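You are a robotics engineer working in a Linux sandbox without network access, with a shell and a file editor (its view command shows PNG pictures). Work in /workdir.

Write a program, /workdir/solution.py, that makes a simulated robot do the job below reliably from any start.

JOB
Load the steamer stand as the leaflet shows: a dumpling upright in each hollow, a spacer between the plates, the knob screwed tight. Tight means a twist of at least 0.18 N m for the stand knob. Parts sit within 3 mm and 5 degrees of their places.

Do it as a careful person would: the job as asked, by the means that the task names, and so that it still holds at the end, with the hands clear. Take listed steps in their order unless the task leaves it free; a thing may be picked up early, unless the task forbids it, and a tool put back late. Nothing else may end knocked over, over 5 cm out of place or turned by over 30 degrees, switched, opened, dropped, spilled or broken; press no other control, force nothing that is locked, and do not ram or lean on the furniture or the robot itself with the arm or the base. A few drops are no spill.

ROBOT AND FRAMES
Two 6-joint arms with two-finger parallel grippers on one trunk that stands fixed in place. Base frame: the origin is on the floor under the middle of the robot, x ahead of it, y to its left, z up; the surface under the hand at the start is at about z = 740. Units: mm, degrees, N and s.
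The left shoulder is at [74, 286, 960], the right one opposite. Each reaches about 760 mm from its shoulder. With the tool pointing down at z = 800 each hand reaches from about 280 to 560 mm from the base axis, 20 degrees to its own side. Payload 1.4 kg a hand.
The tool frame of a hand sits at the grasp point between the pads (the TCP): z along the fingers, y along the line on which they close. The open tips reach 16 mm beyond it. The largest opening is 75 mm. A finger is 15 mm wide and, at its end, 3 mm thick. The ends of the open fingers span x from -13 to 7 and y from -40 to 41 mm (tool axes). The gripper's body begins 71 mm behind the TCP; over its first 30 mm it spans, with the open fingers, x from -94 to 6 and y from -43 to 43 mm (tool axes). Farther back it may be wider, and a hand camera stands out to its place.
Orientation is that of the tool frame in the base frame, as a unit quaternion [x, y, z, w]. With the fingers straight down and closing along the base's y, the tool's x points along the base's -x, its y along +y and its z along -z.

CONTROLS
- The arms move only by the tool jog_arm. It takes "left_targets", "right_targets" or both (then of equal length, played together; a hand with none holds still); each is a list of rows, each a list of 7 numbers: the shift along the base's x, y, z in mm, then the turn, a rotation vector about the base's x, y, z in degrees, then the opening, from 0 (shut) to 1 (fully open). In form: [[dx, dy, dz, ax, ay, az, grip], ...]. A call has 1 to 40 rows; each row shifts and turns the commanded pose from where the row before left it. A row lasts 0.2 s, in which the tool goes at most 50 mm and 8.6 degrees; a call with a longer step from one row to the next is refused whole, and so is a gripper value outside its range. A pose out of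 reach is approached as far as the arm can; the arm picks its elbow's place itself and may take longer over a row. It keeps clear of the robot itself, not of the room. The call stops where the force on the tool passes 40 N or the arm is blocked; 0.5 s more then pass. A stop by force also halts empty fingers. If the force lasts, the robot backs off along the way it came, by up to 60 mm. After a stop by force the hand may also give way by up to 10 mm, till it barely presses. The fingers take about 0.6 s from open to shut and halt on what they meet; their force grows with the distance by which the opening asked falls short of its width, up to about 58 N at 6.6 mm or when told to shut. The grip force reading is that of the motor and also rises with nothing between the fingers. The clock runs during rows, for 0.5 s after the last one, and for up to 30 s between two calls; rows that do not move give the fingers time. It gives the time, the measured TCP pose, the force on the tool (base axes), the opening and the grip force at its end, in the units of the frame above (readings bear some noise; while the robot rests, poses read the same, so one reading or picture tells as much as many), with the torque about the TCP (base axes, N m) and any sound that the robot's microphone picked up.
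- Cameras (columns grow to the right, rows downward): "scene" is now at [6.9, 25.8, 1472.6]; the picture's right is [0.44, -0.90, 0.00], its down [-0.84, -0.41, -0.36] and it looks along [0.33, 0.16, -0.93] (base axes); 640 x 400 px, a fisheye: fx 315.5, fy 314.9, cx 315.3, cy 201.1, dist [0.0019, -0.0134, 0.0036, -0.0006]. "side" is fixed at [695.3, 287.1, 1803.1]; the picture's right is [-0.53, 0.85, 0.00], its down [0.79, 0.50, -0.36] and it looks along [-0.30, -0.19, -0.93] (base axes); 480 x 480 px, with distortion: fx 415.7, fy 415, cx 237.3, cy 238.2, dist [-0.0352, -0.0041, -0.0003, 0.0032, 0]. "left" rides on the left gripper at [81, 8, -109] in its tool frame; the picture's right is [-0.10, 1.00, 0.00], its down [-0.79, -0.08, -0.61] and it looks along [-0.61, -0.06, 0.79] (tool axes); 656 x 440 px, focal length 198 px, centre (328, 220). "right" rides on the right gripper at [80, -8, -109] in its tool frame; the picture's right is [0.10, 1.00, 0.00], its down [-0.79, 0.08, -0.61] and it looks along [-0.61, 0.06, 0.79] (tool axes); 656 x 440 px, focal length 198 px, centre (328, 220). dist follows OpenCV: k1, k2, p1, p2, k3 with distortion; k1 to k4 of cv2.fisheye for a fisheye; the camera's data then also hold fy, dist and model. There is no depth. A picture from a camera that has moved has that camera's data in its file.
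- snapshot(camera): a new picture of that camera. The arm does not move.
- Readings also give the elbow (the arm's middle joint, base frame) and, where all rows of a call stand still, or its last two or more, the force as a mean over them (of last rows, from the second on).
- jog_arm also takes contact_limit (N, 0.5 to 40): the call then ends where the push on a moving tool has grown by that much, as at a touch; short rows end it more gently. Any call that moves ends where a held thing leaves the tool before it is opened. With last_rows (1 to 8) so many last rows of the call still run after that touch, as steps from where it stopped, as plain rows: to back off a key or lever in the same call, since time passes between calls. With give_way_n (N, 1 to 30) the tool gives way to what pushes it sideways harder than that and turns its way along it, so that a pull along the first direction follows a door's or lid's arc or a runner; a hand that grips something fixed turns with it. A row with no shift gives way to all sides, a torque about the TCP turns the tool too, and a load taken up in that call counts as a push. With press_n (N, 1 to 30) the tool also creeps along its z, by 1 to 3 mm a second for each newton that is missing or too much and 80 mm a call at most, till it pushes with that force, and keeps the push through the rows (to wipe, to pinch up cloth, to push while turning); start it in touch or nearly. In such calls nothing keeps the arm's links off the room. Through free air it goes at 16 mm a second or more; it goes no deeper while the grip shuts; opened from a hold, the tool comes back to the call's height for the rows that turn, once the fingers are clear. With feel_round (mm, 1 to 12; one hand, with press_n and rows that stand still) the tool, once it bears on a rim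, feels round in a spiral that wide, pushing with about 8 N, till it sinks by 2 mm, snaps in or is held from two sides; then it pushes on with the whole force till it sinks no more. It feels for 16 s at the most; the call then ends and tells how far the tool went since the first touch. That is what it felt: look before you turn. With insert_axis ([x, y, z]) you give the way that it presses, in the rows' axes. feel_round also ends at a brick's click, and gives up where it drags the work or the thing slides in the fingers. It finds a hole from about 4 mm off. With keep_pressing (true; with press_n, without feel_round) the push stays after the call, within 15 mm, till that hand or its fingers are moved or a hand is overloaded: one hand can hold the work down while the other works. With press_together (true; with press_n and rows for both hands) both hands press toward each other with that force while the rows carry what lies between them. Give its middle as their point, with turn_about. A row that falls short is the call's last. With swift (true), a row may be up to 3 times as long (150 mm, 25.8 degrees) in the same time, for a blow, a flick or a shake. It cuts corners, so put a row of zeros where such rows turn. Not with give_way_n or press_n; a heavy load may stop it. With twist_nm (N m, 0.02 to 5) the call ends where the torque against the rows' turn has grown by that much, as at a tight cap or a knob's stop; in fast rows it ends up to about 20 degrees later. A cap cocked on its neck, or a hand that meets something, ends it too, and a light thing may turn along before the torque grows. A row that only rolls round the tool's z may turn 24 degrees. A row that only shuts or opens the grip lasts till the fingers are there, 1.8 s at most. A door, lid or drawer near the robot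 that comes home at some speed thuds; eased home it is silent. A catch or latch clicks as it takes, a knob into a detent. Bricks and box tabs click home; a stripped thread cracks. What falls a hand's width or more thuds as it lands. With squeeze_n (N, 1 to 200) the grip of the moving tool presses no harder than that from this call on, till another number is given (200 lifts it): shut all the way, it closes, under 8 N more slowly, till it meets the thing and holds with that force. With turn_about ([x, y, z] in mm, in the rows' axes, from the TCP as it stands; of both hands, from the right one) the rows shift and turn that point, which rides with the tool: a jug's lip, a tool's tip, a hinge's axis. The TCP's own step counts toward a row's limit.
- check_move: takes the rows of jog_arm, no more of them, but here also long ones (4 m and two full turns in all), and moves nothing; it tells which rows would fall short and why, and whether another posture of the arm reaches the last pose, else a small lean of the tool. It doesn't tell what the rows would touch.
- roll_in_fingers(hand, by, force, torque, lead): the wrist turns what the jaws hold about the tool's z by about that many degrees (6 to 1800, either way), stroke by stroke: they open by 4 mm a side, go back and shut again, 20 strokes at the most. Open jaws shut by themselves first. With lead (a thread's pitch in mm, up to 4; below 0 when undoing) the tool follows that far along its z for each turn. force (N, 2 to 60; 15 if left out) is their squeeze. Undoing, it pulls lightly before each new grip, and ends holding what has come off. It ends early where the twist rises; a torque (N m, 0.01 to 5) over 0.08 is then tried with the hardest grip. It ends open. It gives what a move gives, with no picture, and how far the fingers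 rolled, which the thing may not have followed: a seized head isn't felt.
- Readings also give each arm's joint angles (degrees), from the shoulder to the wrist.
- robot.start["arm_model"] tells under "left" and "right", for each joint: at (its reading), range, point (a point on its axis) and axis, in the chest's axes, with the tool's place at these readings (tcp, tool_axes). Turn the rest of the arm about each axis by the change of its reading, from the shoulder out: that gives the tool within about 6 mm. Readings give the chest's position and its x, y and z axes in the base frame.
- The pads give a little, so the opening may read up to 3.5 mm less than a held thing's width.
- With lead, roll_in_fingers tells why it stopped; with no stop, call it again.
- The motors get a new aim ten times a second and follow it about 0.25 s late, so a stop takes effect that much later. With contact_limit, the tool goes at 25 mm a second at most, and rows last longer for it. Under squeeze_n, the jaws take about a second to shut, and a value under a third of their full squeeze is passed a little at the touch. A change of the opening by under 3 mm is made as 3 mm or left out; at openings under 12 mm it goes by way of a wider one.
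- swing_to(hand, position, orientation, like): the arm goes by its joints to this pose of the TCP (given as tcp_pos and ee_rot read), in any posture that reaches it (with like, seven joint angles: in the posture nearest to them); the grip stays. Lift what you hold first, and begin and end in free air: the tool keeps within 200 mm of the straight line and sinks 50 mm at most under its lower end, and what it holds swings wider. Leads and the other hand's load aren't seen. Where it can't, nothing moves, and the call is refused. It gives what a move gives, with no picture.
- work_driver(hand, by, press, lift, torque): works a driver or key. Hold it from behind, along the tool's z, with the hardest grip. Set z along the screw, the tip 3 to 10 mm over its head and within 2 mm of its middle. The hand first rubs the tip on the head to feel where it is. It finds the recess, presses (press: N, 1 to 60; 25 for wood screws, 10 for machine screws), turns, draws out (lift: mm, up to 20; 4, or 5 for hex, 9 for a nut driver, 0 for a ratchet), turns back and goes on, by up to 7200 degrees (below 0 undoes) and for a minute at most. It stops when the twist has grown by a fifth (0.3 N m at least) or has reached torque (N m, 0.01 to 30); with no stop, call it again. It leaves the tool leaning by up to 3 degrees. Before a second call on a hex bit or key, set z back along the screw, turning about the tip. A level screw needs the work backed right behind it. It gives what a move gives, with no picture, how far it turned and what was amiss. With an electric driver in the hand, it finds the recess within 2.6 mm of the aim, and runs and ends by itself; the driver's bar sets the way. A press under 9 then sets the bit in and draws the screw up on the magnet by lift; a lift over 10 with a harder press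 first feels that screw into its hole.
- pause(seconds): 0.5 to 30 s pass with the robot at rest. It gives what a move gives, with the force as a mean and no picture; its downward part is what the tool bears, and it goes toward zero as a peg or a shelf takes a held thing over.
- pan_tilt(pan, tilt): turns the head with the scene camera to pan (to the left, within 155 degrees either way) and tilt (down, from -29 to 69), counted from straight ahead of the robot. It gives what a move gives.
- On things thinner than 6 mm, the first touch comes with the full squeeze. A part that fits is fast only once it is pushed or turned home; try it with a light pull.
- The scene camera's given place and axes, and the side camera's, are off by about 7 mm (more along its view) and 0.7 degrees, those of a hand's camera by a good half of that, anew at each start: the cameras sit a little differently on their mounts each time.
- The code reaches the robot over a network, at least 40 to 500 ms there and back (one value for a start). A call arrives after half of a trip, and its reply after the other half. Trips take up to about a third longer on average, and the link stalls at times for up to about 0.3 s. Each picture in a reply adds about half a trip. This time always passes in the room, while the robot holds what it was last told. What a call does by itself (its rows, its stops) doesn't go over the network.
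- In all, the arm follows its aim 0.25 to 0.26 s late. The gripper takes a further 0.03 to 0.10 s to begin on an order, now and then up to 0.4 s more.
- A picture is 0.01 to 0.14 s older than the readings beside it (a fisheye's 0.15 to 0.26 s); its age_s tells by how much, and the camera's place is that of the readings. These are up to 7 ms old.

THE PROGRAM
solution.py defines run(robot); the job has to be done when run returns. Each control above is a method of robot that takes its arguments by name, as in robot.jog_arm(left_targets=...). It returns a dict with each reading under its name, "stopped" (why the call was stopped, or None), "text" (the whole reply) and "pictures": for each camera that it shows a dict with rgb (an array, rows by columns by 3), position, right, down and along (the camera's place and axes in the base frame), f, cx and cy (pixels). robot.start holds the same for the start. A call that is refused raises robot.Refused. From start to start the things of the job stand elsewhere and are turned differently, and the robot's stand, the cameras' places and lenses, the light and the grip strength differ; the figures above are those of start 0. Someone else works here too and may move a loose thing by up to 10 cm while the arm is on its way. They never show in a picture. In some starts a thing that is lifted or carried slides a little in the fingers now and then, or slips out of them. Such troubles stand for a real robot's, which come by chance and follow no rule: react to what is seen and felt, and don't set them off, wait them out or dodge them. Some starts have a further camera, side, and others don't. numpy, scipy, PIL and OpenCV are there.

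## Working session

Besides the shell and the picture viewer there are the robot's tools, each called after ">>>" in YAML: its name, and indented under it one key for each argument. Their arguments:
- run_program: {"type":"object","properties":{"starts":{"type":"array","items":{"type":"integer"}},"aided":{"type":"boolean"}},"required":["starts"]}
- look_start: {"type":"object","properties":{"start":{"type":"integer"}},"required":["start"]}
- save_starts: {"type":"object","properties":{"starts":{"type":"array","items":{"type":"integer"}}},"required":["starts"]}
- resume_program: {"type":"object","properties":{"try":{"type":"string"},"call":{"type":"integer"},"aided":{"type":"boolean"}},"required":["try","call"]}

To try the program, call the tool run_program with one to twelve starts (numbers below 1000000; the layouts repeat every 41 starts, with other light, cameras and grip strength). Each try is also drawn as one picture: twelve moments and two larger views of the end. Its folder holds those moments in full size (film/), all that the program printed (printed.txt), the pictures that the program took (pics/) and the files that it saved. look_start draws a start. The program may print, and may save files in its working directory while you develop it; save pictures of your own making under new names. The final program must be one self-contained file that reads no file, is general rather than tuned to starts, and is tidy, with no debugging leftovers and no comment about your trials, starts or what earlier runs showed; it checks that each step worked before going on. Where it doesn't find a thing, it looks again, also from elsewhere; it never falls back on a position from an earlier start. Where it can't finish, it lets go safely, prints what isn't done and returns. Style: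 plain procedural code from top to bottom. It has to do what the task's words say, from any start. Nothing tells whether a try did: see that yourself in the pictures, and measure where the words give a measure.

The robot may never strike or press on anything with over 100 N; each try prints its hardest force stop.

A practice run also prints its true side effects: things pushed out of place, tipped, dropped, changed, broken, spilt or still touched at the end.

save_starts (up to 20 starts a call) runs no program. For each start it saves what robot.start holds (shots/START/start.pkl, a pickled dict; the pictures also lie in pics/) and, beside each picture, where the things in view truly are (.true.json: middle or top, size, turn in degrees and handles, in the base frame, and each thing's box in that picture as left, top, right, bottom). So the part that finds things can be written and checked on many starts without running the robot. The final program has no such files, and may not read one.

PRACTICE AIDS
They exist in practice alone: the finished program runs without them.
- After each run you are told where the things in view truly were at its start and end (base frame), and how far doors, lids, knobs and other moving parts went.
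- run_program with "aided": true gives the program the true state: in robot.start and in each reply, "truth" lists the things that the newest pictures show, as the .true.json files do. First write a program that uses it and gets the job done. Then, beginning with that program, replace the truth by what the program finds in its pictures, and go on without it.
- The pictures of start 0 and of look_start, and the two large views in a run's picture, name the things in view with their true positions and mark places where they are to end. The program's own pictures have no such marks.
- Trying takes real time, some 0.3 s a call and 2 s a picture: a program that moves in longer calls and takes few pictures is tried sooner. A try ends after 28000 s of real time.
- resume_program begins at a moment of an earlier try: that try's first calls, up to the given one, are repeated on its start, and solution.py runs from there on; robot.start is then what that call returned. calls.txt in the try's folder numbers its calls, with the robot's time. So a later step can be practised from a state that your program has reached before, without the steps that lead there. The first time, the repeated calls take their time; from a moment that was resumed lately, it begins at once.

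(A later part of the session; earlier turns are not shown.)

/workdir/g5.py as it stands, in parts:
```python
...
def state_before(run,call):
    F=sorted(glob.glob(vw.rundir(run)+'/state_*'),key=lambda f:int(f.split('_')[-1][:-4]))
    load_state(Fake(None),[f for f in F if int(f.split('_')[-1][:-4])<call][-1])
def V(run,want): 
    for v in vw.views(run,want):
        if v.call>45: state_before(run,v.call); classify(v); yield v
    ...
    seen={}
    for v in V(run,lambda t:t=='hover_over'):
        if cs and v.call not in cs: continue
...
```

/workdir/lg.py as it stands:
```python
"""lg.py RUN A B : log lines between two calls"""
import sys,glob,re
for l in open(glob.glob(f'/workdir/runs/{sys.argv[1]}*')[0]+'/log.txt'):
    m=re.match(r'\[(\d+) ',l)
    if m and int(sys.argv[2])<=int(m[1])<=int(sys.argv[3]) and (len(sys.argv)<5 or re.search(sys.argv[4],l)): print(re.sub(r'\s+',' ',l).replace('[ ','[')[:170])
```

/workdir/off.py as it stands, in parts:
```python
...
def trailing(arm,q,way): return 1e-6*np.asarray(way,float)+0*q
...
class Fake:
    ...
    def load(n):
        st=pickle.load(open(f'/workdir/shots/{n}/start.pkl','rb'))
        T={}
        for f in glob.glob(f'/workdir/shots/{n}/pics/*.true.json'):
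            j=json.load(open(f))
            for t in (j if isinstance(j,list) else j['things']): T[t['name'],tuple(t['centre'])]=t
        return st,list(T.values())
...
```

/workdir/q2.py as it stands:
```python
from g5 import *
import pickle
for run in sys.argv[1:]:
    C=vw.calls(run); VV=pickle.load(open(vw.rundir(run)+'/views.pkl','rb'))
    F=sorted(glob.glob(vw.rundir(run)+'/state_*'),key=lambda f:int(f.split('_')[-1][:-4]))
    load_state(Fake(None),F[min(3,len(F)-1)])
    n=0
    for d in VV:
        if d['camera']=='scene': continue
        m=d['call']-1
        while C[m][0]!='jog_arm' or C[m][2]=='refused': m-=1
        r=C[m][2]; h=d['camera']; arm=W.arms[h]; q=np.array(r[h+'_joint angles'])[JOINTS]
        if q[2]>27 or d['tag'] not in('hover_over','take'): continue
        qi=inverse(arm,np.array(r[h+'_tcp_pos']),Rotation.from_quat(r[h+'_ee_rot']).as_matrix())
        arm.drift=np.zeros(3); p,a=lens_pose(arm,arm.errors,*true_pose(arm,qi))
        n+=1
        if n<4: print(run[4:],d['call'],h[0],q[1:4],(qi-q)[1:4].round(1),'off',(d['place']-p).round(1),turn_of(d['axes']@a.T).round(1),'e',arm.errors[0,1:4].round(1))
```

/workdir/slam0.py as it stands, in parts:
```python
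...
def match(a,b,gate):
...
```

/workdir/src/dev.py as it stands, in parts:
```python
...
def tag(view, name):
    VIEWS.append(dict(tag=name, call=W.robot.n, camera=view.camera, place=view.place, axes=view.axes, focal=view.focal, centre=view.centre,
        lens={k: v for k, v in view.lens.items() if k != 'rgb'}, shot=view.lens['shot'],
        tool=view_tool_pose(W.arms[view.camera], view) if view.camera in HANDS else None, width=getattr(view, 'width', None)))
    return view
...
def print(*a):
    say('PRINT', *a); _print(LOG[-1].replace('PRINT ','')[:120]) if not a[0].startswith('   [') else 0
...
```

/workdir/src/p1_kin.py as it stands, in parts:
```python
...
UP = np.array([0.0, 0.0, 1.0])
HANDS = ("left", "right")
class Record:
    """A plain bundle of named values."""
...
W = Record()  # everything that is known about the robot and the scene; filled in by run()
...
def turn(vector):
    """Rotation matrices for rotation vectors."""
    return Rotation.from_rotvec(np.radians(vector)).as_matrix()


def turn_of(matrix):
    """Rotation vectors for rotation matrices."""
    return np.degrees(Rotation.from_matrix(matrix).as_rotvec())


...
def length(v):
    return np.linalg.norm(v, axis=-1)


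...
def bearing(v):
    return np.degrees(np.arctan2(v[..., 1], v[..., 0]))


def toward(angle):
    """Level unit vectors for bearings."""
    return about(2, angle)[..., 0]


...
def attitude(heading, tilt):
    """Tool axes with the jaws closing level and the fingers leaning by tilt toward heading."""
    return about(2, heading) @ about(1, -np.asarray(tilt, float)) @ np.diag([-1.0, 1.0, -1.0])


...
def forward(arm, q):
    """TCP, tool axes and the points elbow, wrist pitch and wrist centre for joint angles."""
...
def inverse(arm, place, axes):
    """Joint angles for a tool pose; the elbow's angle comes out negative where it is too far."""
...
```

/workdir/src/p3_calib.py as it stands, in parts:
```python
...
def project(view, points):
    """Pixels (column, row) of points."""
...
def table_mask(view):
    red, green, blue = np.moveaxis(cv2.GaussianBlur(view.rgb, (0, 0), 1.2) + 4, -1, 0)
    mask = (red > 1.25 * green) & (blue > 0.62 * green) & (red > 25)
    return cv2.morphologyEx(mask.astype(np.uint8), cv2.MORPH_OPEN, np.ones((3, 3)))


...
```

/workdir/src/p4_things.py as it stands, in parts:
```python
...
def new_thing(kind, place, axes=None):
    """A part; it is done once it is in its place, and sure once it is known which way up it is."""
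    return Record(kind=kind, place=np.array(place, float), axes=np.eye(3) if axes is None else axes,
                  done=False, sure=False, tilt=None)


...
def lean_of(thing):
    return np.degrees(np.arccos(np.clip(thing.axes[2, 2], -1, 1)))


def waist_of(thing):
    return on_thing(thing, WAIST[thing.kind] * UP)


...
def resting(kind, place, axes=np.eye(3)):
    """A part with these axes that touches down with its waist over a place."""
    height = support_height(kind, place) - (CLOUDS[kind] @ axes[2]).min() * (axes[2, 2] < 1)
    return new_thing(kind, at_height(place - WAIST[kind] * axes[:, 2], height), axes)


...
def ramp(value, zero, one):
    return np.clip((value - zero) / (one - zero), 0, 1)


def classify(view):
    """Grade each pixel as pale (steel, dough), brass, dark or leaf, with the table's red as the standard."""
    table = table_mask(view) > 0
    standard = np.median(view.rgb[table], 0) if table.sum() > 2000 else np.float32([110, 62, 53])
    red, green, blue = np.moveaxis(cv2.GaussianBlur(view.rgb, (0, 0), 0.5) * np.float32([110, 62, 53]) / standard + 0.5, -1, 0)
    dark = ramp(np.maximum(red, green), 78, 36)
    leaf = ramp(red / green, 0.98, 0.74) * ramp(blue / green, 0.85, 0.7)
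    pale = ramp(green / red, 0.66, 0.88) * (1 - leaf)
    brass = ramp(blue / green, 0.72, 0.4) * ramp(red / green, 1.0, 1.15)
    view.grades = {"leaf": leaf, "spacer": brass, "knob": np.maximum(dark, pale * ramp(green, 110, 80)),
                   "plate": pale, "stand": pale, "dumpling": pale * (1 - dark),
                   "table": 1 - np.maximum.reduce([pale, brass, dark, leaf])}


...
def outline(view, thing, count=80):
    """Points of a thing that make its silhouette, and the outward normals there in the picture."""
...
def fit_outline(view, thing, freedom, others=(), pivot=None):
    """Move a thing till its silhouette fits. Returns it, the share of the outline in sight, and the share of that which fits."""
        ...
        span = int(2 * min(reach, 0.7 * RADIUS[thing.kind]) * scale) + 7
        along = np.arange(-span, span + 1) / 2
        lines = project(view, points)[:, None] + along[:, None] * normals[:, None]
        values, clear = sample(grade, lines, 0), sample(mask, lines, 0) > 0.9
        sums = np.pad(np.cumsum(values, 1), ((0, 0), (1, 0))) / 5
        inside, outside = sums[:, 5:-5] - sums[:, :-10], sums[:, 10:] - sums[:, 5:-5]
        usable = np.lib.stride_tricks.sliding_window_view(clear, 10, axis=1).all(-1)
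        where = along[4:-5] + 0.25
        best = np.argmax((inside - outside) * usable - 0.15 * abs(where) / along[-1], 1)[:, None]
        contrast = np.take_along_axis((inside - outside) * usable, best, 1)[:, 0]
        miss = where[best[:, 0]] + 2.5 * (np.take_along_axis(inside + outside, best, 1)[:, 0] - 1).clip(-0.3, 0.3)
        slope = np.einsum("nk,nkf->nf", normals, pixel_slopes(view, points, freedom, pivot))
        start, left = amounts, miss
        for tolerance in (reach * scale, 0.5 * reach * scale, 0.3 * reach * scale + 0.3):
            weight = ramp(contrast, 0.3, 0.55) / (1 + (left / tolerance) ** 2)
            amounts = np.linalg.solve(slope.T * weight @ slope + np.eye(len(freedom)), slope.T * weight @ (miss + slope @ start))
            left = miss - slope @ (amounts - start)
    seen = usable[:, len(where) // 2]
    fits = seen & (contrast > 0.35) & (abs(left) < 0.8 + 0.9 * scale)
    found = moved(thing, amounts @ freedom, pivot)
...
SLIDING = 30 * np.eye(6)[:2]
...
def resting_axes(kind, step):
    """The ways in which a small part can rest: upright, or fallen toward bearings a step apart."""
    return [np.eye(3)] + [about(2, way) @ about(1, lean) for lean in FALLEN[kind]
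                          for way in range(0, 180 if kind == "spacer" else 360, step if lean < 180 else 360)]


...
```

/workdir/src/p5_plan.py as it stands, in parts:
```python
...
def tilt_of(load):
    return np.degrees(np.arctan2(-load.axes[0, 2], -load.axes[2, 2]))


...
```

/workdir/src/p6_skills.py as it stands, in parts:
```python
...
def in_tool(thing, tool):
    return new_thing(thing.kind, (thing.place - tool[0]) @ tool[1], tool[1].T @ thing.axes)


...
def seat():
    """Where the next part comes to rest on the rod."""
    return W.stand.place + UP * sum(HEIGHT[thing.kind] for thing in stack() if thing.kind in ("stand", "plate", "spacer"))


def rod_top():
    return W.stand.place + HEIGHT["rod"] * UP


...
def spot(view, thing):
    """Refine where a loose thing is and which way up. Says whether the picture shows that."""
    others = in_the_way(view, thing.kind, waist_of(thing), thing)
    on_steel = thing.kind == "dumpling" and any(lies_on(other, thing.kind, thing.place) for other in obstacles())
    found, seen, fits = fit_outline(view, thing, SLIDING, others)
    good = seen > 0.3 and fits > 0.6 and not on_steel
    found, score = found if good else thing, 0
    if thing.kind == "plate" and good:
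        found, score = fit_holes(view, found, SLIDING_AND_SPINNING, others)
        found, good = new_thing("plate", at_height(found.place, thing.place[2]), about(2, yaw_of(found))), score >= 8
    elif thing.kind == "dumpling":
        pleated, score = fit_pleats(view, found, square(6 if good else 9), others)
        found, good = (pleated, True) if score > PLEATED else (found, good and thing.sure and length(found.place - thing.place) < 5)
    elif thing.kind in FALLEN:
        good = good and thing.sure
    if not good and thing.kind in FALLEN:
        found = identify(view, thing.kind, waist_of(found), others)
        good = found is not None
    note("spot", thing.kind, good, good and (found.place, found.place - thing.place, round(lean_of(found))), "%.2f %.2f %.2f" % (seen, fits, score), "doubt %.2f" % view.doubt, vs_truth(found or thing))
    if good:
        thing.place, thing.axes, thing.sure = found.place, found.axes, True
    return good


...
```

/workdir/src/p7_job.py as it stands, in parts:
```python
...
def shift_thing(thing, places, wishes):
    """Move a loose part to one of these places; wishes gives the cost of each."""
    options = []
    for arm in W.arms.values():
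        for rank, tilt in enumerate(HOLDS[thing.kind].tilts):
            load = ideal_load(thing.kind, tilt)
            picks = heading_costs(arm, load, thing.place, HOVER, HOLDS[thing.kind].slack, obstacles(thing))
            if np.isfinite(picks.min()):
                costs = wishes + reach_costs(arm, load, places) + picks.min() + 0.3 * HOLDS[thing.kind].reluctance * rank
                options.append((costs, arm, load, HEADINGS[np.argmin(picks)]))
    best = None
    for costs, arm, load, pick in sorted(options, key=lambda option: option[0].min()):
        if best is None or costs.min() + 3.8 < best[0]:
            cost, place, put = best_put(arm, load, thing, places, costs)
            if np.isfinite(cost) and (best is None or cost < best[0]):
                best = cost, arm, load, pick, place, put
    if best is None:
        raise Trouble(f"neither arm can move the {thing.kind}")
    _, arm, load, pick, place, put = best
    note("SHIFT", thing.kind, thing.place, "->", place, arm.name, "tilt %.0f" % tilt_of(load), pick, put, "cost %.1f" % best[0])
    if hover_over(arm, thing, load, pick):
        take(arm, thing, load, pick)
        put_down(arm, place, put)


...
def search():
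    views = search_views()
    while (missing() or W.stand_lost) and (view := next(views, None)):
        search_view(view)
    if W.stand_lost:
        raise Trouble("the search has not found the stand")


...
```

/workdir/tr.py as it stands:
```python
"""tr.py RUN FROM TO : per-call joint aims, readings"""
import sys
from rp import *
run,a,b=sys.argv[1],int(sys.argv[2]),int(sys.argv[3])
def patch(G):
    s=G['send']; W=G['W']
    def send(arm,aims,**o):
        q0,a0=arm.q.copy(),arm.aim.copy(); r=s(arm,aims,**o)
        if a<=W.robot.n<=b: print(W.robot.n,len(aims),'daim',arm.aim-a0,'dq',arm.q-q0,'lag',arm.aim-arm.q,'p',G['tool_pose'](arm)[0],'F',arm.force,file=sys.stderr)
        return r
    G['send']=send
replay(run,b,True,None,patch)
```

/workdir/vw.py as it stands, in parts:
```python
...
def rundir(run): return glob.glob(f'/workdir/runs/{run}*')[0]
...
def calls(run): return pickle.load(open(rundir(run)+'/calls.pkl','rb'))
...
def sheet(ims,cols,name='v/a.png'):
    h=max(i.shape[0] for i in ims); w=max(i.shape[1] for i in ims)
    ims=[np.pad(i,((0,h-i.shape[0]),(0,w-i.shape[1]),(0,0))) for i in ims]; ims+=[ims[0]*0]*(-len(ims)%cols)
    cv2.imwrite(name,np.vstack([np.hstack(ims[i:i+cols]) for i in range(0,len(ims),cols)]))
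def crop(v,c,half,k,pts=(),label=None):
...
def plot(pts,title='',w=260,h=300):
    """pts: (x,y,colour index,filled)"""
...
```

```bash
cd /workdir; sed -i 's/q\[2\]>27/q[2]>42/' q2.py; python3 q2.py 023_start1 023_start24 024_start{0,2,3,6,7,8,9,10,11,14}; python3 tr.py 024_start6 459 473 2>&1 | cut -c1-200; python3 - <<'EOF'
import pickle
C=pickle.load(open('/workdir/runs/024_start6/calls.pkl','rb'))
print(C[0][2]['arm_model']['right'])
for n in (460,469,471,473): print(C[n][2]['right_elbow'],C[n][2]['right_joint angles'],C[n][2]['right_torque'])
EOF
```

```text
start1 253 r [68.6 41.5 27.7] [ 0.  -0.2  0.1] off [ 1.1 -1.   0.8] [ 0.  -0.2 -0.1] e [-0.3  1.   0.3]
start1 262 r [67.5 41.7 26.4] [ 0. -0.  0.] off [-1.9  0.4 -1.2] [-0.1  0.1  0.4] e [-0.3  1.   0.3]
start1 356 l [79.8 26.7 21.4] [-0.3  0.5 -0.2] off [-6.1  2.8  2.1] [-0.1 -0.5 -0.1] e [-0.   0.6  2.2]
start0 480 r [64.8 41.7 70.2] [ 0.1 -0.2  0.1] off [-0.7 -2.3  0.3] [ 0.2 -0.1 -0.3] e [ 0.6 -0.   3. ]
start0 487 r [65.1 39.7 71.1] [-0.2  0.2 -0.2] off [-2.2 -0.2 -1.4] [-0.  -0.   0.1] e [ 0.6 -0.   3. ]
start2 342 r [74.7 36.4 20.3] [-0.   0.1 -0.1] off [-3.   0.7  2. ] [-0.  -0.1  0.2] e [-0.   0.4 -1.4]
start2 349 r [74.2 37.1 20.7] [ 0.1 -0.3  0.2] off [-2.7 -2.5 -0.5] [-0.   0.2 -0.2] e [-0.   0.4 -1.4]
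start3 127 l [66.9 40.1 73. ] [ 0.2 -0.3  0.1] off [ 1.7  0.6 -0.1] [-0.1 -0.3  0.2] e [0.2 0.5 0.1]
start3 135 l [65.9 39.8 73.5] [-0.2  0.3 -0.2] off [-0.5 -1.1 -0.9] [ 0.   0.2 -0.1] e [0.2 0.5 0.1]
start3 147 l [66.4 38.8 62.1] [ 0.1 -0.1  0.1] off [1.2 1.2 0.6] [-0.1  0.1  0.1] e [0.2 0.5 0.1]
start6 461 r [78.1 20.7 56.4] [ 0.8 -1.6  0.9] off [-0.1  1.   0.8] [0.  0.  0.2] e [ 0.4  0.4 -3.1]
start6 470 r [76.8 21.8 55.7] [ 0.1 -0.4  0.1] off [ 0.1 -1.2  0.8] [ 0.   0.  -0.1] e [ 0.4  0.4 -3.1]
start9 271 l [67.2 39.6 68.1] [ 0.1 -0.2  0.2] off [-4.   3.4 -0.4] [-0.  -0.   0.3] e [ 0.3  0.2 -6.2]
start9 279 l [68.  36.4 69.3] [ 0.1 -0.2  0.1] off [-7.3  2.5 -0.7] [ 0.1  0.1 -0.1] e [ 0.3  0.2 -6.2]
start9 310 r [74.1 41.1  4.7] [ 0.1 -0.1 -0. ] off [ 0.8 -2.2  0.8] [-0.  -0.3 -0.2] e [0.1 0.4 1.2]
start14 110 l [67.8 40.  70. ] [-0.2  0.3 -0.1] off [-0.2  2.   0. ] [0.2 0.  0.2] e [ 0.1 -0.3  1. ]
start14 118 l [67.  40.7 68.9] [-0.   0.1 -0. ] off [-2.7 -0.6 -0.5] [ 0.3 -0.1 -0.2] e [ 0.1 -0.3  1. ]
start14 129 l [65.5 41.6 72.8] [-0.  -0.1  0.1] off [-0.3  1.6  1.3] [ 0.1 -0.1  0.2] e [ 0.1 -0.3  1. ]
459 2 daim [ 0.17  0.74  1.45 -0.99  0.16  0.42] dq [ 0.03 -0.01 -0.    0.02  0.01  0.03] lag [ 0.28 -1.26  0.26  0.06  0.45  0.89] p [310.74 -12.91 942.95] F [0.5 0.8 0.8]
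460 20 daim [-42.73  48.92 -51.98 -12.86   2.11   8.54] dq [-42.52  53.7  -61.72  -7.     1.19   8.23] lag [ 0.07 -6.04 10.   -5.8   1.36  1.21] p [ 648.14 -244.12  803.59] F [ 2.1 -0.6  0.4]
462 3 daim [-0.    2.72 -8.75  4.96 -0.22  0.  ] dq [ 0.   -2.98 -0.38 -1.12  0.02  0.01] lag [ 0.06 -0.34  1.62  0.27  1.12  1.19] p [ 661.02 -242.54  837.23] F [-0.8 -0.5  0.8]
464 26 daim [-66.42 -92.3   79.01   9.47  -1.93   3.12] dq [-65.64 -91.64  82.06   8.46  -0.64   4.19] lag [-0.72 -0.99 -1.43  1.28 -0.17  0.13] p [ 197.61 -547.72 1070.68] F [-0.3  0.5 -1.8]
468 2 daim [ 1.   -0.05  1.66 -1.26  0.62  0.79] dq [ 0.15  0.03 -0.08  0.02 -0.11  0.02] lag [ 0.13 -1.07  0.31  0.    0.57  0.9 ] p [ 198.04 -547.65 1071.  ] F [ 0.1 -0.1  0.9]
469 26 daim [ 66.52  89.49 -71.75 -13.25   0.25  -5.15] dq [ 65.93  92.65 -79.21  -8.88   0.44  -4.56] lag [ 0.73 -4.23  7.78 -4.36  0.38  0.31] p [ 650.49 -241.26  811.63] F [ 1.2 -0.6 -0.5]
471 3 daim [-0.01  0.89 -6.53  3.49 -0.01  0.  ] dq [ 0.04  0.42 -3.39  1.09 -0.08 -0.1 ] lag [ 0.68 -3.75  4.64 -1.96  0.45  0.41] p [ 656.79 -239.97  825.34] F [-0.2 -1.2  0. ]
{'at': [4.18, 11.79, 0.0, 96.21, 72.11, 89.48, 4.19], 'range': [[-148.0, 173.0], [-88.0, 118.0], [0.0, 0.0], [2.0, 175.0], [-88.0, 88.0], [2.0, 178.0], [-118.0, 118.0]], 'point': [[60.0, -300.0, -40.9], [79.9, -298.5, 0.0], [79.9, -298.5, 0.0], [133.7, -294.6, 258.4], [384.6, -276.2, 239.8], [423.9, -273.4, 165.7], [384.4, -276.0, 130.5]], 'axis': [[0.0, 0.0, 1.0], [-0.073, 0.9973, 0.0], [0.0, 0.0, 0.0], [-0.073, 0.9973, 0.0], [-0.073, 0.9973, 0.0], [-0.9973, -0.073, 0.002], [-0.0026, 0.0088, -1.0]], 'slides': [False, False, False, False, False, False, False], 'tcp': [340.0, -274.8, -0.4], 'tool_axes': [[-1.0, 0.0001, 0.0026], [0.0002, 1.0, 0.0088], [-0.0026, 0.0088, -1.0]]}
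[337.1, -269.9, 1014.1] [6.1, 78.1, 0.0, 20.7, 56.4, 90.5, -2.8] [0.0, 0.04, 0.04]
[335.0, -268.0, 1020.2] [6.6, 76.8, 0.0, 21.8, 55.7, 90.1, -3.2] [0.01, 0.0, -0.03]
[336.0, -268.0, 1019.0] [6.6, 77.2, 0.0, 18.5, 56.7, 90.2, -3.2] [0.02, -0.03, 0.02]
[336.0, -268.0, 1019.0] [6.6, 77.1, 0.0, 18.4, 56.7, 90.1, -3.2] [-0.02, -0.02, -0.02]
```

```bash
cd /workdir
for s in 3 9 14; do python3 lg.py 024_start$s 0 999 'PRINT' | grep -v "missed\|\[[0-9]*\] stopped" | cut -c1-110 | head -9; done; for s in 0 2 3 6 7 8 9 10 11 14; do echo "start $s: $(python3 lg.py 024_start$s 0 999 'NESTED' | sed 's/.*NESTED \[ *\([-0-9.]*\) *\([-0-9.]*\).*/\1,\2/' | python3 -c "
import sys,math
print(' '.join('%.1f'%math.hypot(*map(float,l.split(','))) for l in sys.stdin))")"; done
```

```text
[289 602s] PRINT Trying again: the left arm stopped short: stopped in row 5 (left hand): the held thing left t
[402 834s] PRINT Trying again: the left arm stopped short: stopped in row 1 (left hand): the held thing left t
[496 1142s] PRINT Trying again: the dumpling does not sit right in its hollow. 
[587 1379s] PRINT Trying again: no dumpling could be brought within reach. 
[678 1612s] PRINT Trying again: no dumpling could be brought within reach. 
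[769 1849s] PRINT Trying again: no dumpling could be brought within reach. 
[860 2084s] PRINT Trying again: no dumpling could be brought within reach. 
[951 2313s] PRINT Trying again: no dumpling could be brought within reach. 
[288 568s] PRINT Trying again: the dumpling does not sit right in its hollow. 
[641 1263s] PRINT The steamer stand is loaded and its knob is tight. 
[367 733s] PRINT Trying again: the dumpling does not sit right in its hollow. 
[407 807s] PRINT Trying again: the dumpling does not sit right in its hollow. 
[634 1308s] PRINT The steamer stand is loaded and its knob is tight. 
start 0: 1.3 2.3 0.7 0.6 1.0 0.0 0.6 1.6 0.8 0.6 0.7 1.2
start 2: 1.3 1.1 1.0 0.7 1.5 0.8 0.2 0.4 0.5 0.4 0.9 0.6
start 3: 0.4 0.2 2.0 1.8 0.9 1.1 1.0 1.1 0.7 3.7
start 6: 0.3 0.9 0.8 1.3 0.8 0.1 1.1 0.6 0.8 2.2 0.4 1.1
start 7: 0.7 0.7 0.6 0.7 1.1
start 8: 0.8 1.4 1.2 0.7 1.2 0.8 0.6 0.6 1.4 0.5 0.7 0.6
start 9: 1.1 0.3 2.1 0.4 0.6 1.2 0.5 2.7 1.4 0.7 0.7 1.2 1.8
start 10: 0.9 1.9 0.6 0.9
start 11: 1.4 1.3 1.0 1.0
start 14: 0.5 0.9 1.2 2.1 1.9 0.6 1.3 0.3 4.1 1.0 2.6 0.3 0.8 1.7
```

```bash
cd /workdir; cat > q3.py <<'EOF'
from g5 import *
import re
off.note=lambda *a:0
for run in sys.argv[1:]:
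    log=open(vw.rundir(run)+'/log.txt').read(); C=vw.calls(run); out=[]
    last=None
    for v in V(run,lambda t:t in('grip','hover_over')):
        m=re.search(r'^\[%d \d+s\] spot (spacer|knob) True \(array\(\[([^\]]*)\]'%v.call,log,re.M)
        if v.tag=='hover_over':
            last=m and new_thing(m[1],[float(x) for x in m[2].split(',')]); continue
        if not last: continue
        f,seen,fits=fit_outline(v,last,SLIDING)
        a,b=in_tool(last,v.tool).place,in_tool(f,v.tool).place
        R=attitude(bearing(v.tool[1][:,1])-90,0)
        print(run[4:],v.call,v.camera[0],last.kind,'tilt %.0f'%tilt_of(in_tool(f,v.tool)),'y %.1f -> %.1f'%(a[1],b[1]),'dx %.1f'%((f.place-last.place)@R)[0],'%.2f %.2f'%(seen,fits),'doubt',re.findall(r'doubt (\S+)',log[:log.index('[%d '%v.call)])[-1])
        last=None
EOF
python3 q3.py 024_start{0,2,3,6,8,9,10,14}
```

```text
start0 178 r spacer tilt 54 y -0.1 -> 0.5 dx -2.5 0.54 1.00 doubt 0.30
start0 311 r spacer tilt 42 y 0.3 -> -0.0 dx 0.5 0.54 1.00 doubt 0.16
start0 450 r knob tilt 30 y -0.2 -> -0.0 dx 0.5 0.56 1.00 doubt 0.13
start0 485 r knob tilt 0 y -0.1 -> 0.9 dx -6.4 0.47 0.56 doubt 0.13
start0 525 r knob tilt -0 y -0.5 -> 0.9 dx -0.6 0.48 0.57 doubt 0.13
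start0 563 r knob tilt -0 y 1.6 -> 0.7 dx -0.9 0.49 0.58 doubt 0.13
start2 176 r spacer tilt 54 y 0.8 -> -0.3 dx -2.8 0.55 1.00 doubt 0.40
start2 213 r spacer tilt 54 y 0.1 -> 0.1 dx -0.8 0.53 1.00 doubt 0.87
start2 347 r spacer tilt 50 y 0.2 -> -0.1 dx -2.8 0.54 0.98 doubt 0.26
start2 474 r knob tilt 30 y -1.2 -> -0.3 dx 0.4 0.54 1.00 doubt 0.18
start3 174 r spacer tilt 54 y -1.5 -> -1.5 dx 0.0 0.57 0.00 doubt 0.53
start3 218 r spacer tilt 54 y 0.0 -> 0.1 dx -1.3 0.54 1.00 doubt inf
start3 353 l spacer tilt 42 y -0.2 -> -0.1 dx -0.2 0.55 1.00 doubt 0.29
start6 174 r spacer tilt 54 y 2.7 -> 0.1 dx -0.8 0.55 1.00 doubt 0.36
start6 331 r spacer tilt 30 y 0.2 -> 0.3 dx 0.2 0.69 1.00 doubt 0.15
start8 171 r spacer tilt 54 y 1.0 -> -0.6 dx -5.6 0.50 1.00 doubt 0.36
start8 297 r spacer tilt 30 y 1.3 -> -0.4 dx -0.2 0.56 1.00 doubt 0.17
start8 429 r knob tilt 30 y -1.1 -> -0.7 dx 0.5 0.54 1.00 doubt 0.14
start9 168 r spacer tilt 54 y 0.1 -> 1.6 dx -21.4 0.50 1.00 doubt 0.41
start9 316 r spacer tilt 59 y 0.4 -> -6.8 dx -3.8 0.89 0.08 doubt 0.37
start9 355 l spacer tilt 15 y -1.0 -> 0.0 dx -0.2 0.50 1.00 doubt 0.17
start9 476 l knob tilt 50 y 0.4 -> -0.4 dx -0.1 0.58 0.84 doubt 0.21
start9 493 l knob tilt 8 y 0.5 -> -0.6 dx -0.0 0.51 1.00 doubt 0.11
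start10 242 r spacer tilt 54 y -0.0 -> 0.5 dx -11.4 0.51 0.68 doubt 0.86
start14 174 r spacer tilt 54 y -0.0 -> -0.2 dx -3.0 0.51 0.95 doubt 0.61
start14 302 l spacer tilt 51 y -1.5 -> 0.1 dx -2.9 0.56 1.00 doubt 0.70
start14 474 r knob tilt 42 y -0.4 -> -0.2 dx 0.8 0.54 0.89 doubt 0.19
start14 492 l knob tilt 15 y -0.3 -> 0.3 dx -0.1 0.50 1.00 doubt 0.40
```

```bash
cd /workdir; python3 - <<'EOF'
import re,glob
for d in sorted(glob.glob('/workdir/runs/02[34]_start*')):
    out=[]
    for l in open(d+'/log.txt'):
        m=re.match(r'\[(\d+) \d+s\] in hand (\w+) (\w+) \[([^\]]*)\].*T \[([^\]]*)\]',l)
        if m:
            z=float(m[4].split()[2]); tz=float(m[5].split()[2])
            if (m[3]=='True' and abs(z)>1.8) or (m[2]!='stand' and -30<tz<-2): out.append('%s:%s %.1f/%.1f'%(m[1],m[2][:3],z,tz))
    print(d[14:],out[:9])
EOF
```

```text
023_start1 []
023_start24 ['119:dum 1.9/0.1']
023_start4 ['56:pla -3.3/-1.3']
024_start0 ['128:dum 1.9/0.1', '433:dum -1.0/-24.5']
024_start10 ['123:pla -2.9/-1.5', '303:pla -2.4/-5.3', '306:pla -2.1/-6.3', '309:pla -1.0/-4.6', '312:pla -1.9/-6.5', '315:pla -3.9/-5.5', '318:pla -1.7/-6.6', '321:pla -2.0/-6.4']
024_start11 ['115:dum 2.4/0.3', '192:pla 0.7/-4.7', '195:pla 0.4/-5.1', '198:pla 0.2/-4.4', '201:pla -1.9/-4.8', '204:pla 0.5/-5.3', '207:pla 0.5/-5.1', '210:pla 0.5/-4.8', '213:pla 0.7/-5.5']
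024_start14 ['135:dum 3.2/-0.0', '137:dum 0.7/-3.8', '139:dum -2.0/-3.8', '156:dum -1.8/0.0', '160:dum -2.7/-1.8', '355:dum -2.7/-0.0', '396:dum -2.4/-0.0', '457:dum -1.0/-22.7']
024_start2 ['104:dum -3.2/-3.0', '380:pla -3.4/-3.5']
024_start3 ['481:dum -1.9/-0.0', '483:dum -2.1/-0.0']
024_start4 []
024_start5 []
024_start6 ['409:dum -1.9/-0.5', '411:dum -2.0/-0.4']
024_start7 ['261:dum -2.6/-0.0']
024_start8 []
024_start9 ['168:spa 3.2/0.0', '170:spa -1.6/-2.4', '174:spa -2.0/-2.2', '262:dum -2.0/-0.6', '318:spa 2.3/1.7', '322:spa -0.6/-2.7', '331:spa -0.6/-2.8', '441:dum -1.9/-0.4']
```

```bash
cd /workdir; python3 lg.py 024_start0 446 575 'down|entered|FETCH|SHIFT|grip|stack \[' | cut -c1-110; cat > q1.py <<'EOF'
from g5 import *
ims=[]
for v in V('024_start0',lambda t:t=='onto_rod'):
    if v.call not in (456,460,469,491,495,532,536,573): continue
    rod=rod_top(); P=[project(v,rod+3.5*toward(np.arange(0,360,30.))),project(v,seat()+12*toward(np.arange(0,360,15.)))]
    ims.append(vw.crop(v,project(v,rod+8*UP),40,4,P))
vw.sheet(ims,4)
EOF
python3 q1.py
```

```text
[447 874s] down [-1.82 -0.24 -0.57] [-2.7 -0.4 0.6] 
[450 876s] grip [2.13 -0.21 -0.3 ] 29.6 34.8 
[454 888s] stack [-0.09 0.01 -0.1 ] -0.0 18 doubt 0.54 T [-0.5 -3.2 0.1] tilt 0 
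[458 894s] down [-0.16 0.52 -0. ] [-1.5 -1.9 -0.8] 
[460 896s] entered 0.4 [-1.33 -1.95 10.58 0.09 -0.17 -0.08] [1. 0.2 10.8] 
[463 900s] stack [0.28 -0.01 0.05] 0.1 21 doubt 0.63 T [-0.8 -3.2 -0. ] tilt 0 
[467 906s] down [-0.92 0.64 -1.37] [-1.4 -1.7 -0.7] 
[469 908s] entered 0.4 [-0.15 -1.74 10.56 0.24 -0.15 -0.24] [1.8 -0.5 11. ] 
[477 928s] FETCH knob [461.16 -32.88 740. ] right tilt -0 pick 40 cost 9.7 
[482 941s] down [-0.22 -0.7 -1.82] [2.8 1.1 -0.4] 
[485 943s] grip [1.82 -0.06 2.68] 30.3 36.0 
[489 955s] stack [0.4 0.05 0.2 ] 0.4 20 doubt 0.40 T [-1.1 -3.2 -0.2] tilt 0 
[493 961s] down [0. 0.35 -0.35] [1.1 1.8 -0.3] 
[495 963s] entered -3.6 [-0.01 -0.24 14.6 0.11 -0.65 0.09] [-1.5 1.1 10.8] 
[498 968s] stack [0.13 0.02 0.14] 0.0 20 doubt 0.38 T [-0.3 -3.3 -0.1] tilt 0 
[502 974s] down [-0.38 0.49 -0.21] [1.5 1.5 0.4] 
[504 976s] entered -3.5 [-0.14 -1.17 14.48 0.23 -0.79 0.15] [-1.4 0.5 10. ] 
[515 1000s] FETCH knob [448.68 -32.28 740. ] right tilt -0 pick 40 cost 9.5 
[520 1009s] down [-0.18 1.07 -2.38] [-1.8 -1.9 -0.4] 
[522 1013s] down [0.76 -0.47 0.24] [-2.8 -1.6 0.1] 
[525 1015s] grip [0.55 -0.5 1.1 ] 29.2 35.4 
[530 1028s] stack [0.03 0.05 0.12] -0.0 20 doubt 0.35 T [-0.3 -3.3 -0.1] tilt 0 
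[534 1034s] down [-0.88 0.45 -0.8 ] [1.6 2.2 -0.9] 
[536 1037s] entered -0.1 [-0.45 -2.48 11.06 -0.28 -0.19 0.16] [-0.7 -0.2 10.1] 
[539 1041s] stack [0.21 0.04 0.07] -0.0 22 doubt 0.35 T [-0.5 -3.3 -0.1] tilt 0 
[543 1048s] down [-1.61 0.93 -1.61] [2. 1.5 0.1] 
[545 1051s] down [-1.16 -0.07 -0.1 ] [0.5 0.9 -0.2] 
[547 1054s] entered 0.4 [0.76 -0.54 10.55 0.85 -0.26 -0.08] [0.7 1.8 2.9] 
[555 1073s] FETCH knob [444.49 -34.62 740. ] right tilt -0 pick 40 cost 9.4 
[560 1081s] down [-1.51 0.36 0.16] [-3.2 -0.9 0.8] 
[563 1083s] grip [1.67 1.64 0.85] 29.2 34.6 
[567 1096s] stack [-0.07 0.01 0.1 ] 0.0 22 doubt 0.34 T [-0.5 -3.4 -0.1] tilt 0 
[571 1102s] down [-0.46 -0.21 -1.31] [1.3 1.3 1. ] 
[573 1105s] entered 6.3 [-0.11 -0.53 4.66 0.36 -0.06 0.06] [1.7 2.8 4.6] 
```

View /workdir/v/a.png

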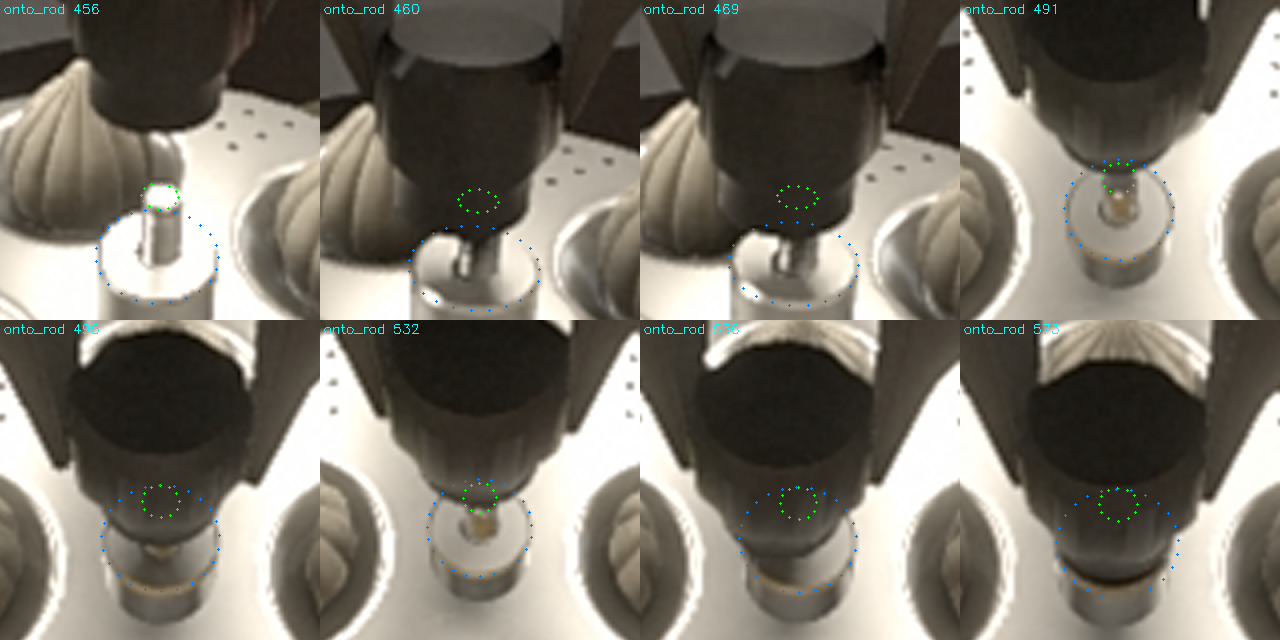

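```bash
cd /workdir; cat > q1.py <<'EOF'
from g5 import *
import re
off.note=lambda *a:0
ims=[];g1=[];g2=[]
def knobviews(run):
    log=open(vw.rundir(run)+'/log.txt').read(); last=None
    for v in V(run,lambda t:t in('grip','hover_over')):
        m=re.search(r'^\[%d \d+s\] spot (knob) True \(array\(\[([^\]]*)\]'%v.call,log,re.M)
        if v.tag=='hover_over': last=m and new_thing(m[1],[float(x) for x in m[2].split(',')])
        if last: yield v,last
        if v.tag=='grip': last=None
if __name__=='__main__':
  for run,cs in (('024_start0',(480,485)),('024_start2',(474,)),('024_start9',(493,)),('024_start14',(474,492)),('024_start8',(429,))):
    for v,k in knobviews(run):
        if v.call not in cs: continue
        c=project(v,k.place+16*UP); ims.append(vw.crop(v,c,31,3,[project(v,outline(v,k)[0])]))
        table = table_mask(v) > 0; standard = np.median(v.rgb[table], 0)
        red, green, blue = np.moveaxis(cv2.GaussianBlur(v.rgb, (0, 0), 0.5) * np.float32([110, 62, 53]) / standard + 0.5, -1, 0)
        alt=ramp(red-green+3,0.33*red+3,0.16*red+3)*ramp(green,120,85)
        for L,g in ((g1,v.grades['knob']),(g2,alt)):
            w=Record(**vars(v)); w.rgb=np.float32(np.dstack([g*255]*3)); L.append(vw.crop(w,c,31,3))
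  vw.sheet(ims+g1+g2,len(ims))
EOF
python3 q1.py
```

```text
(no output)
```

View /workdir/v/a.png

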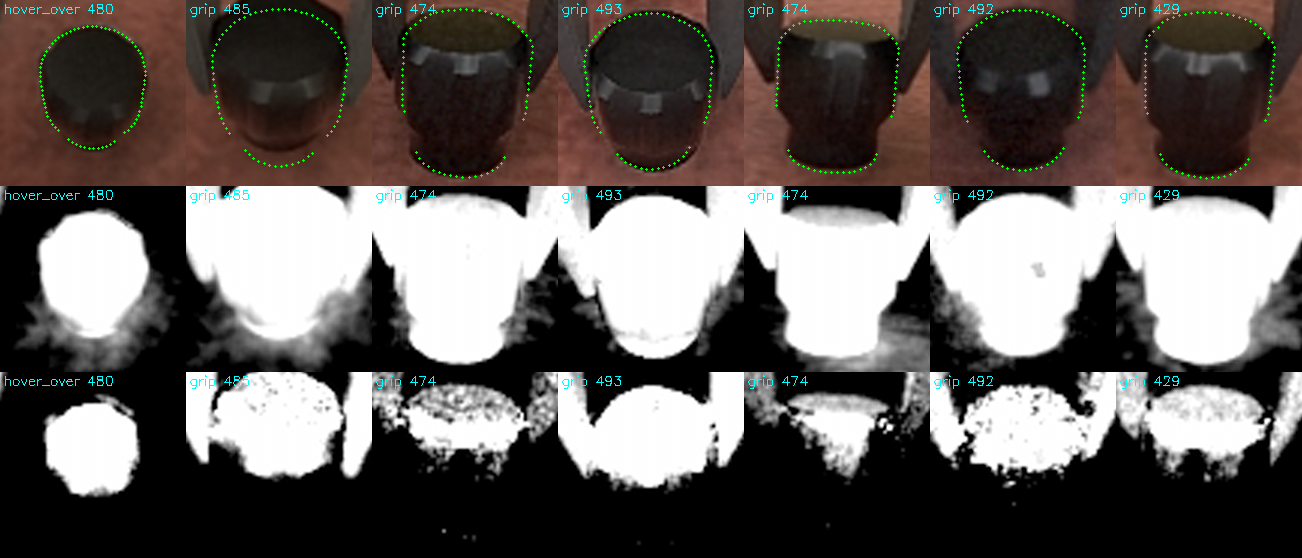

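```bash
cd /workdir; cp -r src bak/s024; cat > q4.py <<'EOF'
from q1 import *
for run in ['024_start%d'%s for s in (0,2,8,9,14)]:
    for v,k in knobviews(run):
        f,seen,fits=fit_outline(v,k,SLIDING); R=attitude(bearing(v.tool[1][:,1])-90,0)
        s=''
        if v.tag=='hover_over':
            ms=[(g.misfit,lean_of(g)) for g,_,_ in (fit_outline(v,resting('knob',waist_of(f),a),SLIDING) for a in resting_axes('knob',12))]
            s='up %.2f lying %.2f flipped %.2f'%(ms[0][0],min(ms[1:-1])[0],ms[-1][0])
        print(run[4:],v.call,v.tag[:4],'tilt %.0f'%tilt_of(in_tool(f,v.tool)),((f.place-k.place)@R)[:2].round(1),'y %.1f'%in_tool(f,v.tool).place[1],'%.2f %.2f'%(seen,fits),s)
EOF
python3 q4.py > o0.txt
python3 - <<'EOF'
import re
p='/workdir/src/p4_things.py'; s=open(p).read()
s=s.replace('''"knob": np.maximum(dark, pale * ramp(green, 110, 80)),''','''"knob": np.maximum(np.log(110 / (red + 5)), pale * ramp(green, 110, 80)),''')
s=s.replace('''        best = np.argmax((inside - outside) * usable - 0.15 * abs(where) / along[-1], 1)[:, None]
        contrast = np.take_along_axis((inside - outside) * usable, best, 1)[:, 0]
        miss = where[best[:, 0]] + 2.5 * (np.take_along_axis(inside + outside, best, 1)[:, 0] - 1).clip(-0.3, 0.3)
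''','''        steps = (inside - outside) * usable
        best = np.argmax(np.minimum(steps, 1) - 0.15 * abs(where) / along[-1], 1)[:, None]
        contrast = np.take_along_axis(steps, best, 1)[:, 0]
        peak = np.maximum(steps - 0.7 * contrast[:, None], 1e-6) * (abs(where - where[best]) < 2.2)
        miss = peak @ where / peak.sum(1)
''')
open(p,'w').write(s)
EOF
python3 q4.py > o1.txt; paste -d'\n' o0.txt o1.txt | awk 'NR%2{printf "%-85s", $0; next}{$1=$2=$3=$4=$5=""; print "|" $0}'
```

```text
start0 445 hove tilt 30 [0. 0.] y -0.1 1.00 1.00 up 0.34 lying 0.47 flipped 0.49     |     [-0.3 -0.1] y -0.3 1.00 0.96 up 0.36 lying 0.43 flipped 0.47
start0 450 grip tilt 30 [0.5 0.2] y -0.0 0.56 1.00                                   |     [-0.5 0.3] y 0.1 0.56 0.97
start0 480 hove tilt 0 [ 0. -0.] y 1.7 1.00 0.84 up 0.40 lying 0.56 flipped 0.57     |     [ 0.3 -0.1] y 1.6 1.00 0.83 up 0.42 lying 0.55 flipped 0.52
start0 485 grip tilt 0 [-6.4  0.9] y 0.9 0.47 0.56                                   |     [-5.7 0.8] y 0.7 0.49 0.57
start0 518 hove tilt -0 [ 0. -0.] y 2.8 1.00 0.87 up 0.44 lying 0.60 flipped 0.61    |     [0.2 0.2] y 3.0 1.00 0.80 up 0.46 lying 0.54 flipped 0.56
start0 525 grip tilt -0 [-0.6  1.4] y 0.9 0.48 0.57                                  |     [0.3 1. ] y 0.5 0.49 0.86
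start0 558 hove tilt 0 [-0.  0.] y 1.1 1.00 0.84 up 0.45 lying 0.61 flipped 0.61     |     [0.2 0. ] y 1.2 1.00 0.79 up 0.48 lying 0.52 flipped 0.56
start0 563 grip tilt -0 [-0.9 -1. ] y 0.7 0.49 0.58                                  |     [ 0.1 -1.2] y 0.4 0.49 0.78
start2 469 hove tilt 30 [-0.  0.] y 0.3 1.00 1.00 up 0.36 lying 0.45 flipped 0.49    |     [-0.2 0.2] y 0.5 1.00 0.91 up 0.38 lying 0.43 flipped 0.49
start2 474 grip tilt 30 [0.4 0.9] y -0.3 0.54 1.00                                   |     [-0.2 1. ] y -0.3 0.54 0.89
start8 422 hove tilt 30 [ 0. -0.] y -0.0 1.00 0.99 up 0.42 lying 0.47 flipped 0.46   |     [-0.7 -0.1] y -0.1 1.00 0.96 up 0.33 lying 0.41 flipped 0.43
start8 429 grip tilt 30 [0.5 0.3] y -0.7 0.54 1.00                                   |     [-0.7 0.5] y -0.6 0.54 0.97
start9 471 hove tilt 50 [0. 0.] y 1.2 1.00 0.98 up 0.30 lying 0.51 flipped 0.45      |     [-1. -0.6] y 0.6 1.00 0.97 up 0.32 lying 0.53 flipped 0.44
start9 476 grip tilt 50 [-0.1 -0.9] y -0.4 0.58 0.84                                 |     [-2. -1.1] y -0.7 0.58 0.92
start9 488 hove tilt 8 [-0.  0.] y -1.1 1.00 0.97 up 0.43 lying 0.53 flipped 0.51    |     [0.2 0. ] y -1.1 1.00 0.92 up 0.46 lying 0.48 flipped 0.55
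start9 493 grip tilt 8 [-0.  -1.1] y -0.6 0.51 1.00                                  |     [ 0.1 -1.1] y -0.6 0.51 0.86
start14 469 hove tilt 42 [ 0. -0.] y -1.0 1.00 0.96 up 0.27 lying 0.55 flipped 0.43  |     [-1.2 0.3] y -0.8 1.00 1.00 up 0.16 lying 0.52 flipped 0.36
start14 474 grip tilt 42 [0.8 0.3] y -0.2 0.54 0.89                                  |     [-1.6 0.4] y -0.1 0.54 1.00
start14 487 hove tilt 15 [-0.  0.] y 4.7 1.00 0.97 up 0.24 lying 0.47 flipped 0.41   |     [-0.2 -0.1] y 4.6 1.00 0.95 up 0.28 lying 0.49 flipped 0.41
start14 492 grip tilt 15 [-0.1  0.5] y 0.3 0.50 1.00                                 |     [-0.6 0.2] y -0.1 0.49 1.00
```

```bash
cd /workdir; cp bak/s024/p4_things.py src/; cat > q5.py <<'EOF'
from vw import *
rows=[]
for run in ['024_start%d'%s for s in (0,2,8,9,14,10)]:
    C=calls(run); st=C[0][2]; cmd={}; R=[]
    for h in HANDS: cmd[h]=[np.array(st[h+'_tcp_pos']),Rotation.from_quat(st[h+'_ee_rot']).as_matrix()]
    for k,kw,r in C[1:]:
        if k!='jog_arm' or r=='refused': continue
        h='left' if 'left_targets' in kw else 'right'; arm=W.arms[h]
        p,a=np.array(r[h+'_tcp_pos']),Rotation.from_quat(r[h+'_ee_rot']).as_matrix()
        for row in kw[h+'_targets']: cmd[h]=[cmd[h][0]+row[:3],turn(row[3:6])@cmd[h][1]]
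        if r['stopped']: cmd[h]=[p,a]
        q=inverse(arm,p,a); lag=inverse(arm,*cmd[h])-q
        F,T=np.array(r[h+'_contact_force']),np.array(r[h+'_torque']); tau=[]
        for j in range(6):
            d=np.zeros(6); d[j]=1e-3; p2,a2,_=forward(arm,q+d); p1,a1,_=forward(arm,q)
            tau.append(-((p2-p1)@F*1e-3+np.radians(turn_of(a2@a1.T))@T)/np.radians(1e-3))
        if length(F)>5.5 and q[2]>45: R.append(np.r_[lag,tau,F])
    R=np.array(R); rows.append(R)
    print(run,len(R),[('%.2f'%np.polyfit(R[:,6+j],R[:,j],1)[0],'%.2f'%((R[:,6+j]@R[:,j])/(R[:,6+j]@R[:,6+j]))) for j in range(6)])
sheet([plot([(r[6+j],r[j],n,1) for n,R in enumerate(rows) for r in R],'J%d lag vs tau'%(j+1),w=330,h=280) for j in range(6)],3)
EOF
python3 q5.py; python3 - <<'EOF'
import sys; sys.argv=['x']
from g5 import *
for s in (0,2,8,9,14):
    state_before('024_start%d'%s,9999); print(s,[a.trailing[:,4].round(2) for a in W.arms.values()])
EOF
```

```text
024_start0 50 [('0.33', '0.28'), ('0.02', '0.69'), ('1.06', '0.73'), ('0.21', '-0.33'), ('5.07', '4.91'), ('5.20', '9.68')]
024_start2 53 [('0.89', '0.68'), ('0.69', '0.67'), ('0.75', '0.89'), ('3.53', '3.75'), ('6.54', '6.37'), ('5.78', '9.16')]
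024_start8 10 [('0.64', '0.68'), ('0.63', '0.60'), ('0.84', '0.69'), ('5.72', '5.71'), ('4.82', '5.18'), ('11.89', '11.37')]
024_start9 49 [('0.31', '0.57'), ('0.57', '0.64'), ('0.70', '0.66'), ('3.12', '2.66'), ('3.15', '3.17'), ('3.85', '6.52')]
024_start14 43 [('0.73', '-0.14'), ('-0.23', '0.64'), ('0.55', '0.75'), ('1.09', '1.14'), ('1.44', '2.32'), ('3.92', '3.11')]
024_start10 5 [('0.43', '0.27'), ('-0.56', '0.51'), ('0.36', '1.11'), ('0.04', '5.56'), ('0.45', '2.58'), ('-19.95', '-3.59')]
0 [array([ 0.  , -0.62, -0.15, -4.75, -3.12, -4.44]), array([ 0.  , -0.37, -0.49, -3.28, -5.27, -4.85])]
2 [array([ 0.  , -0.48, -0.43, -3.85, -2.96, -5.26]), array([ 0.  , -0.89, -0.89, -1.37, -4.89, -5.04])]
8 [array([ 0.  , -0.51, -0.73, -3.55, -3.94, -5.12]), array([ 0.  , -0.08, -0.93, -4.81, -5.2 , -4.99])]
9 [array([ 0.  , -0.45, -0.6 , -3.87, -2.73, -5.12]), array([ 0.  , -0.43, -0.83, -2.73, -4.88, -5.04])]
14 [array([ 0.  , -0.43, -0.25, -4.53, -4.23, -5.03]), array([ 0.  , -0.51, -0.43, -5.26, -5.13, -5.  ])]
```

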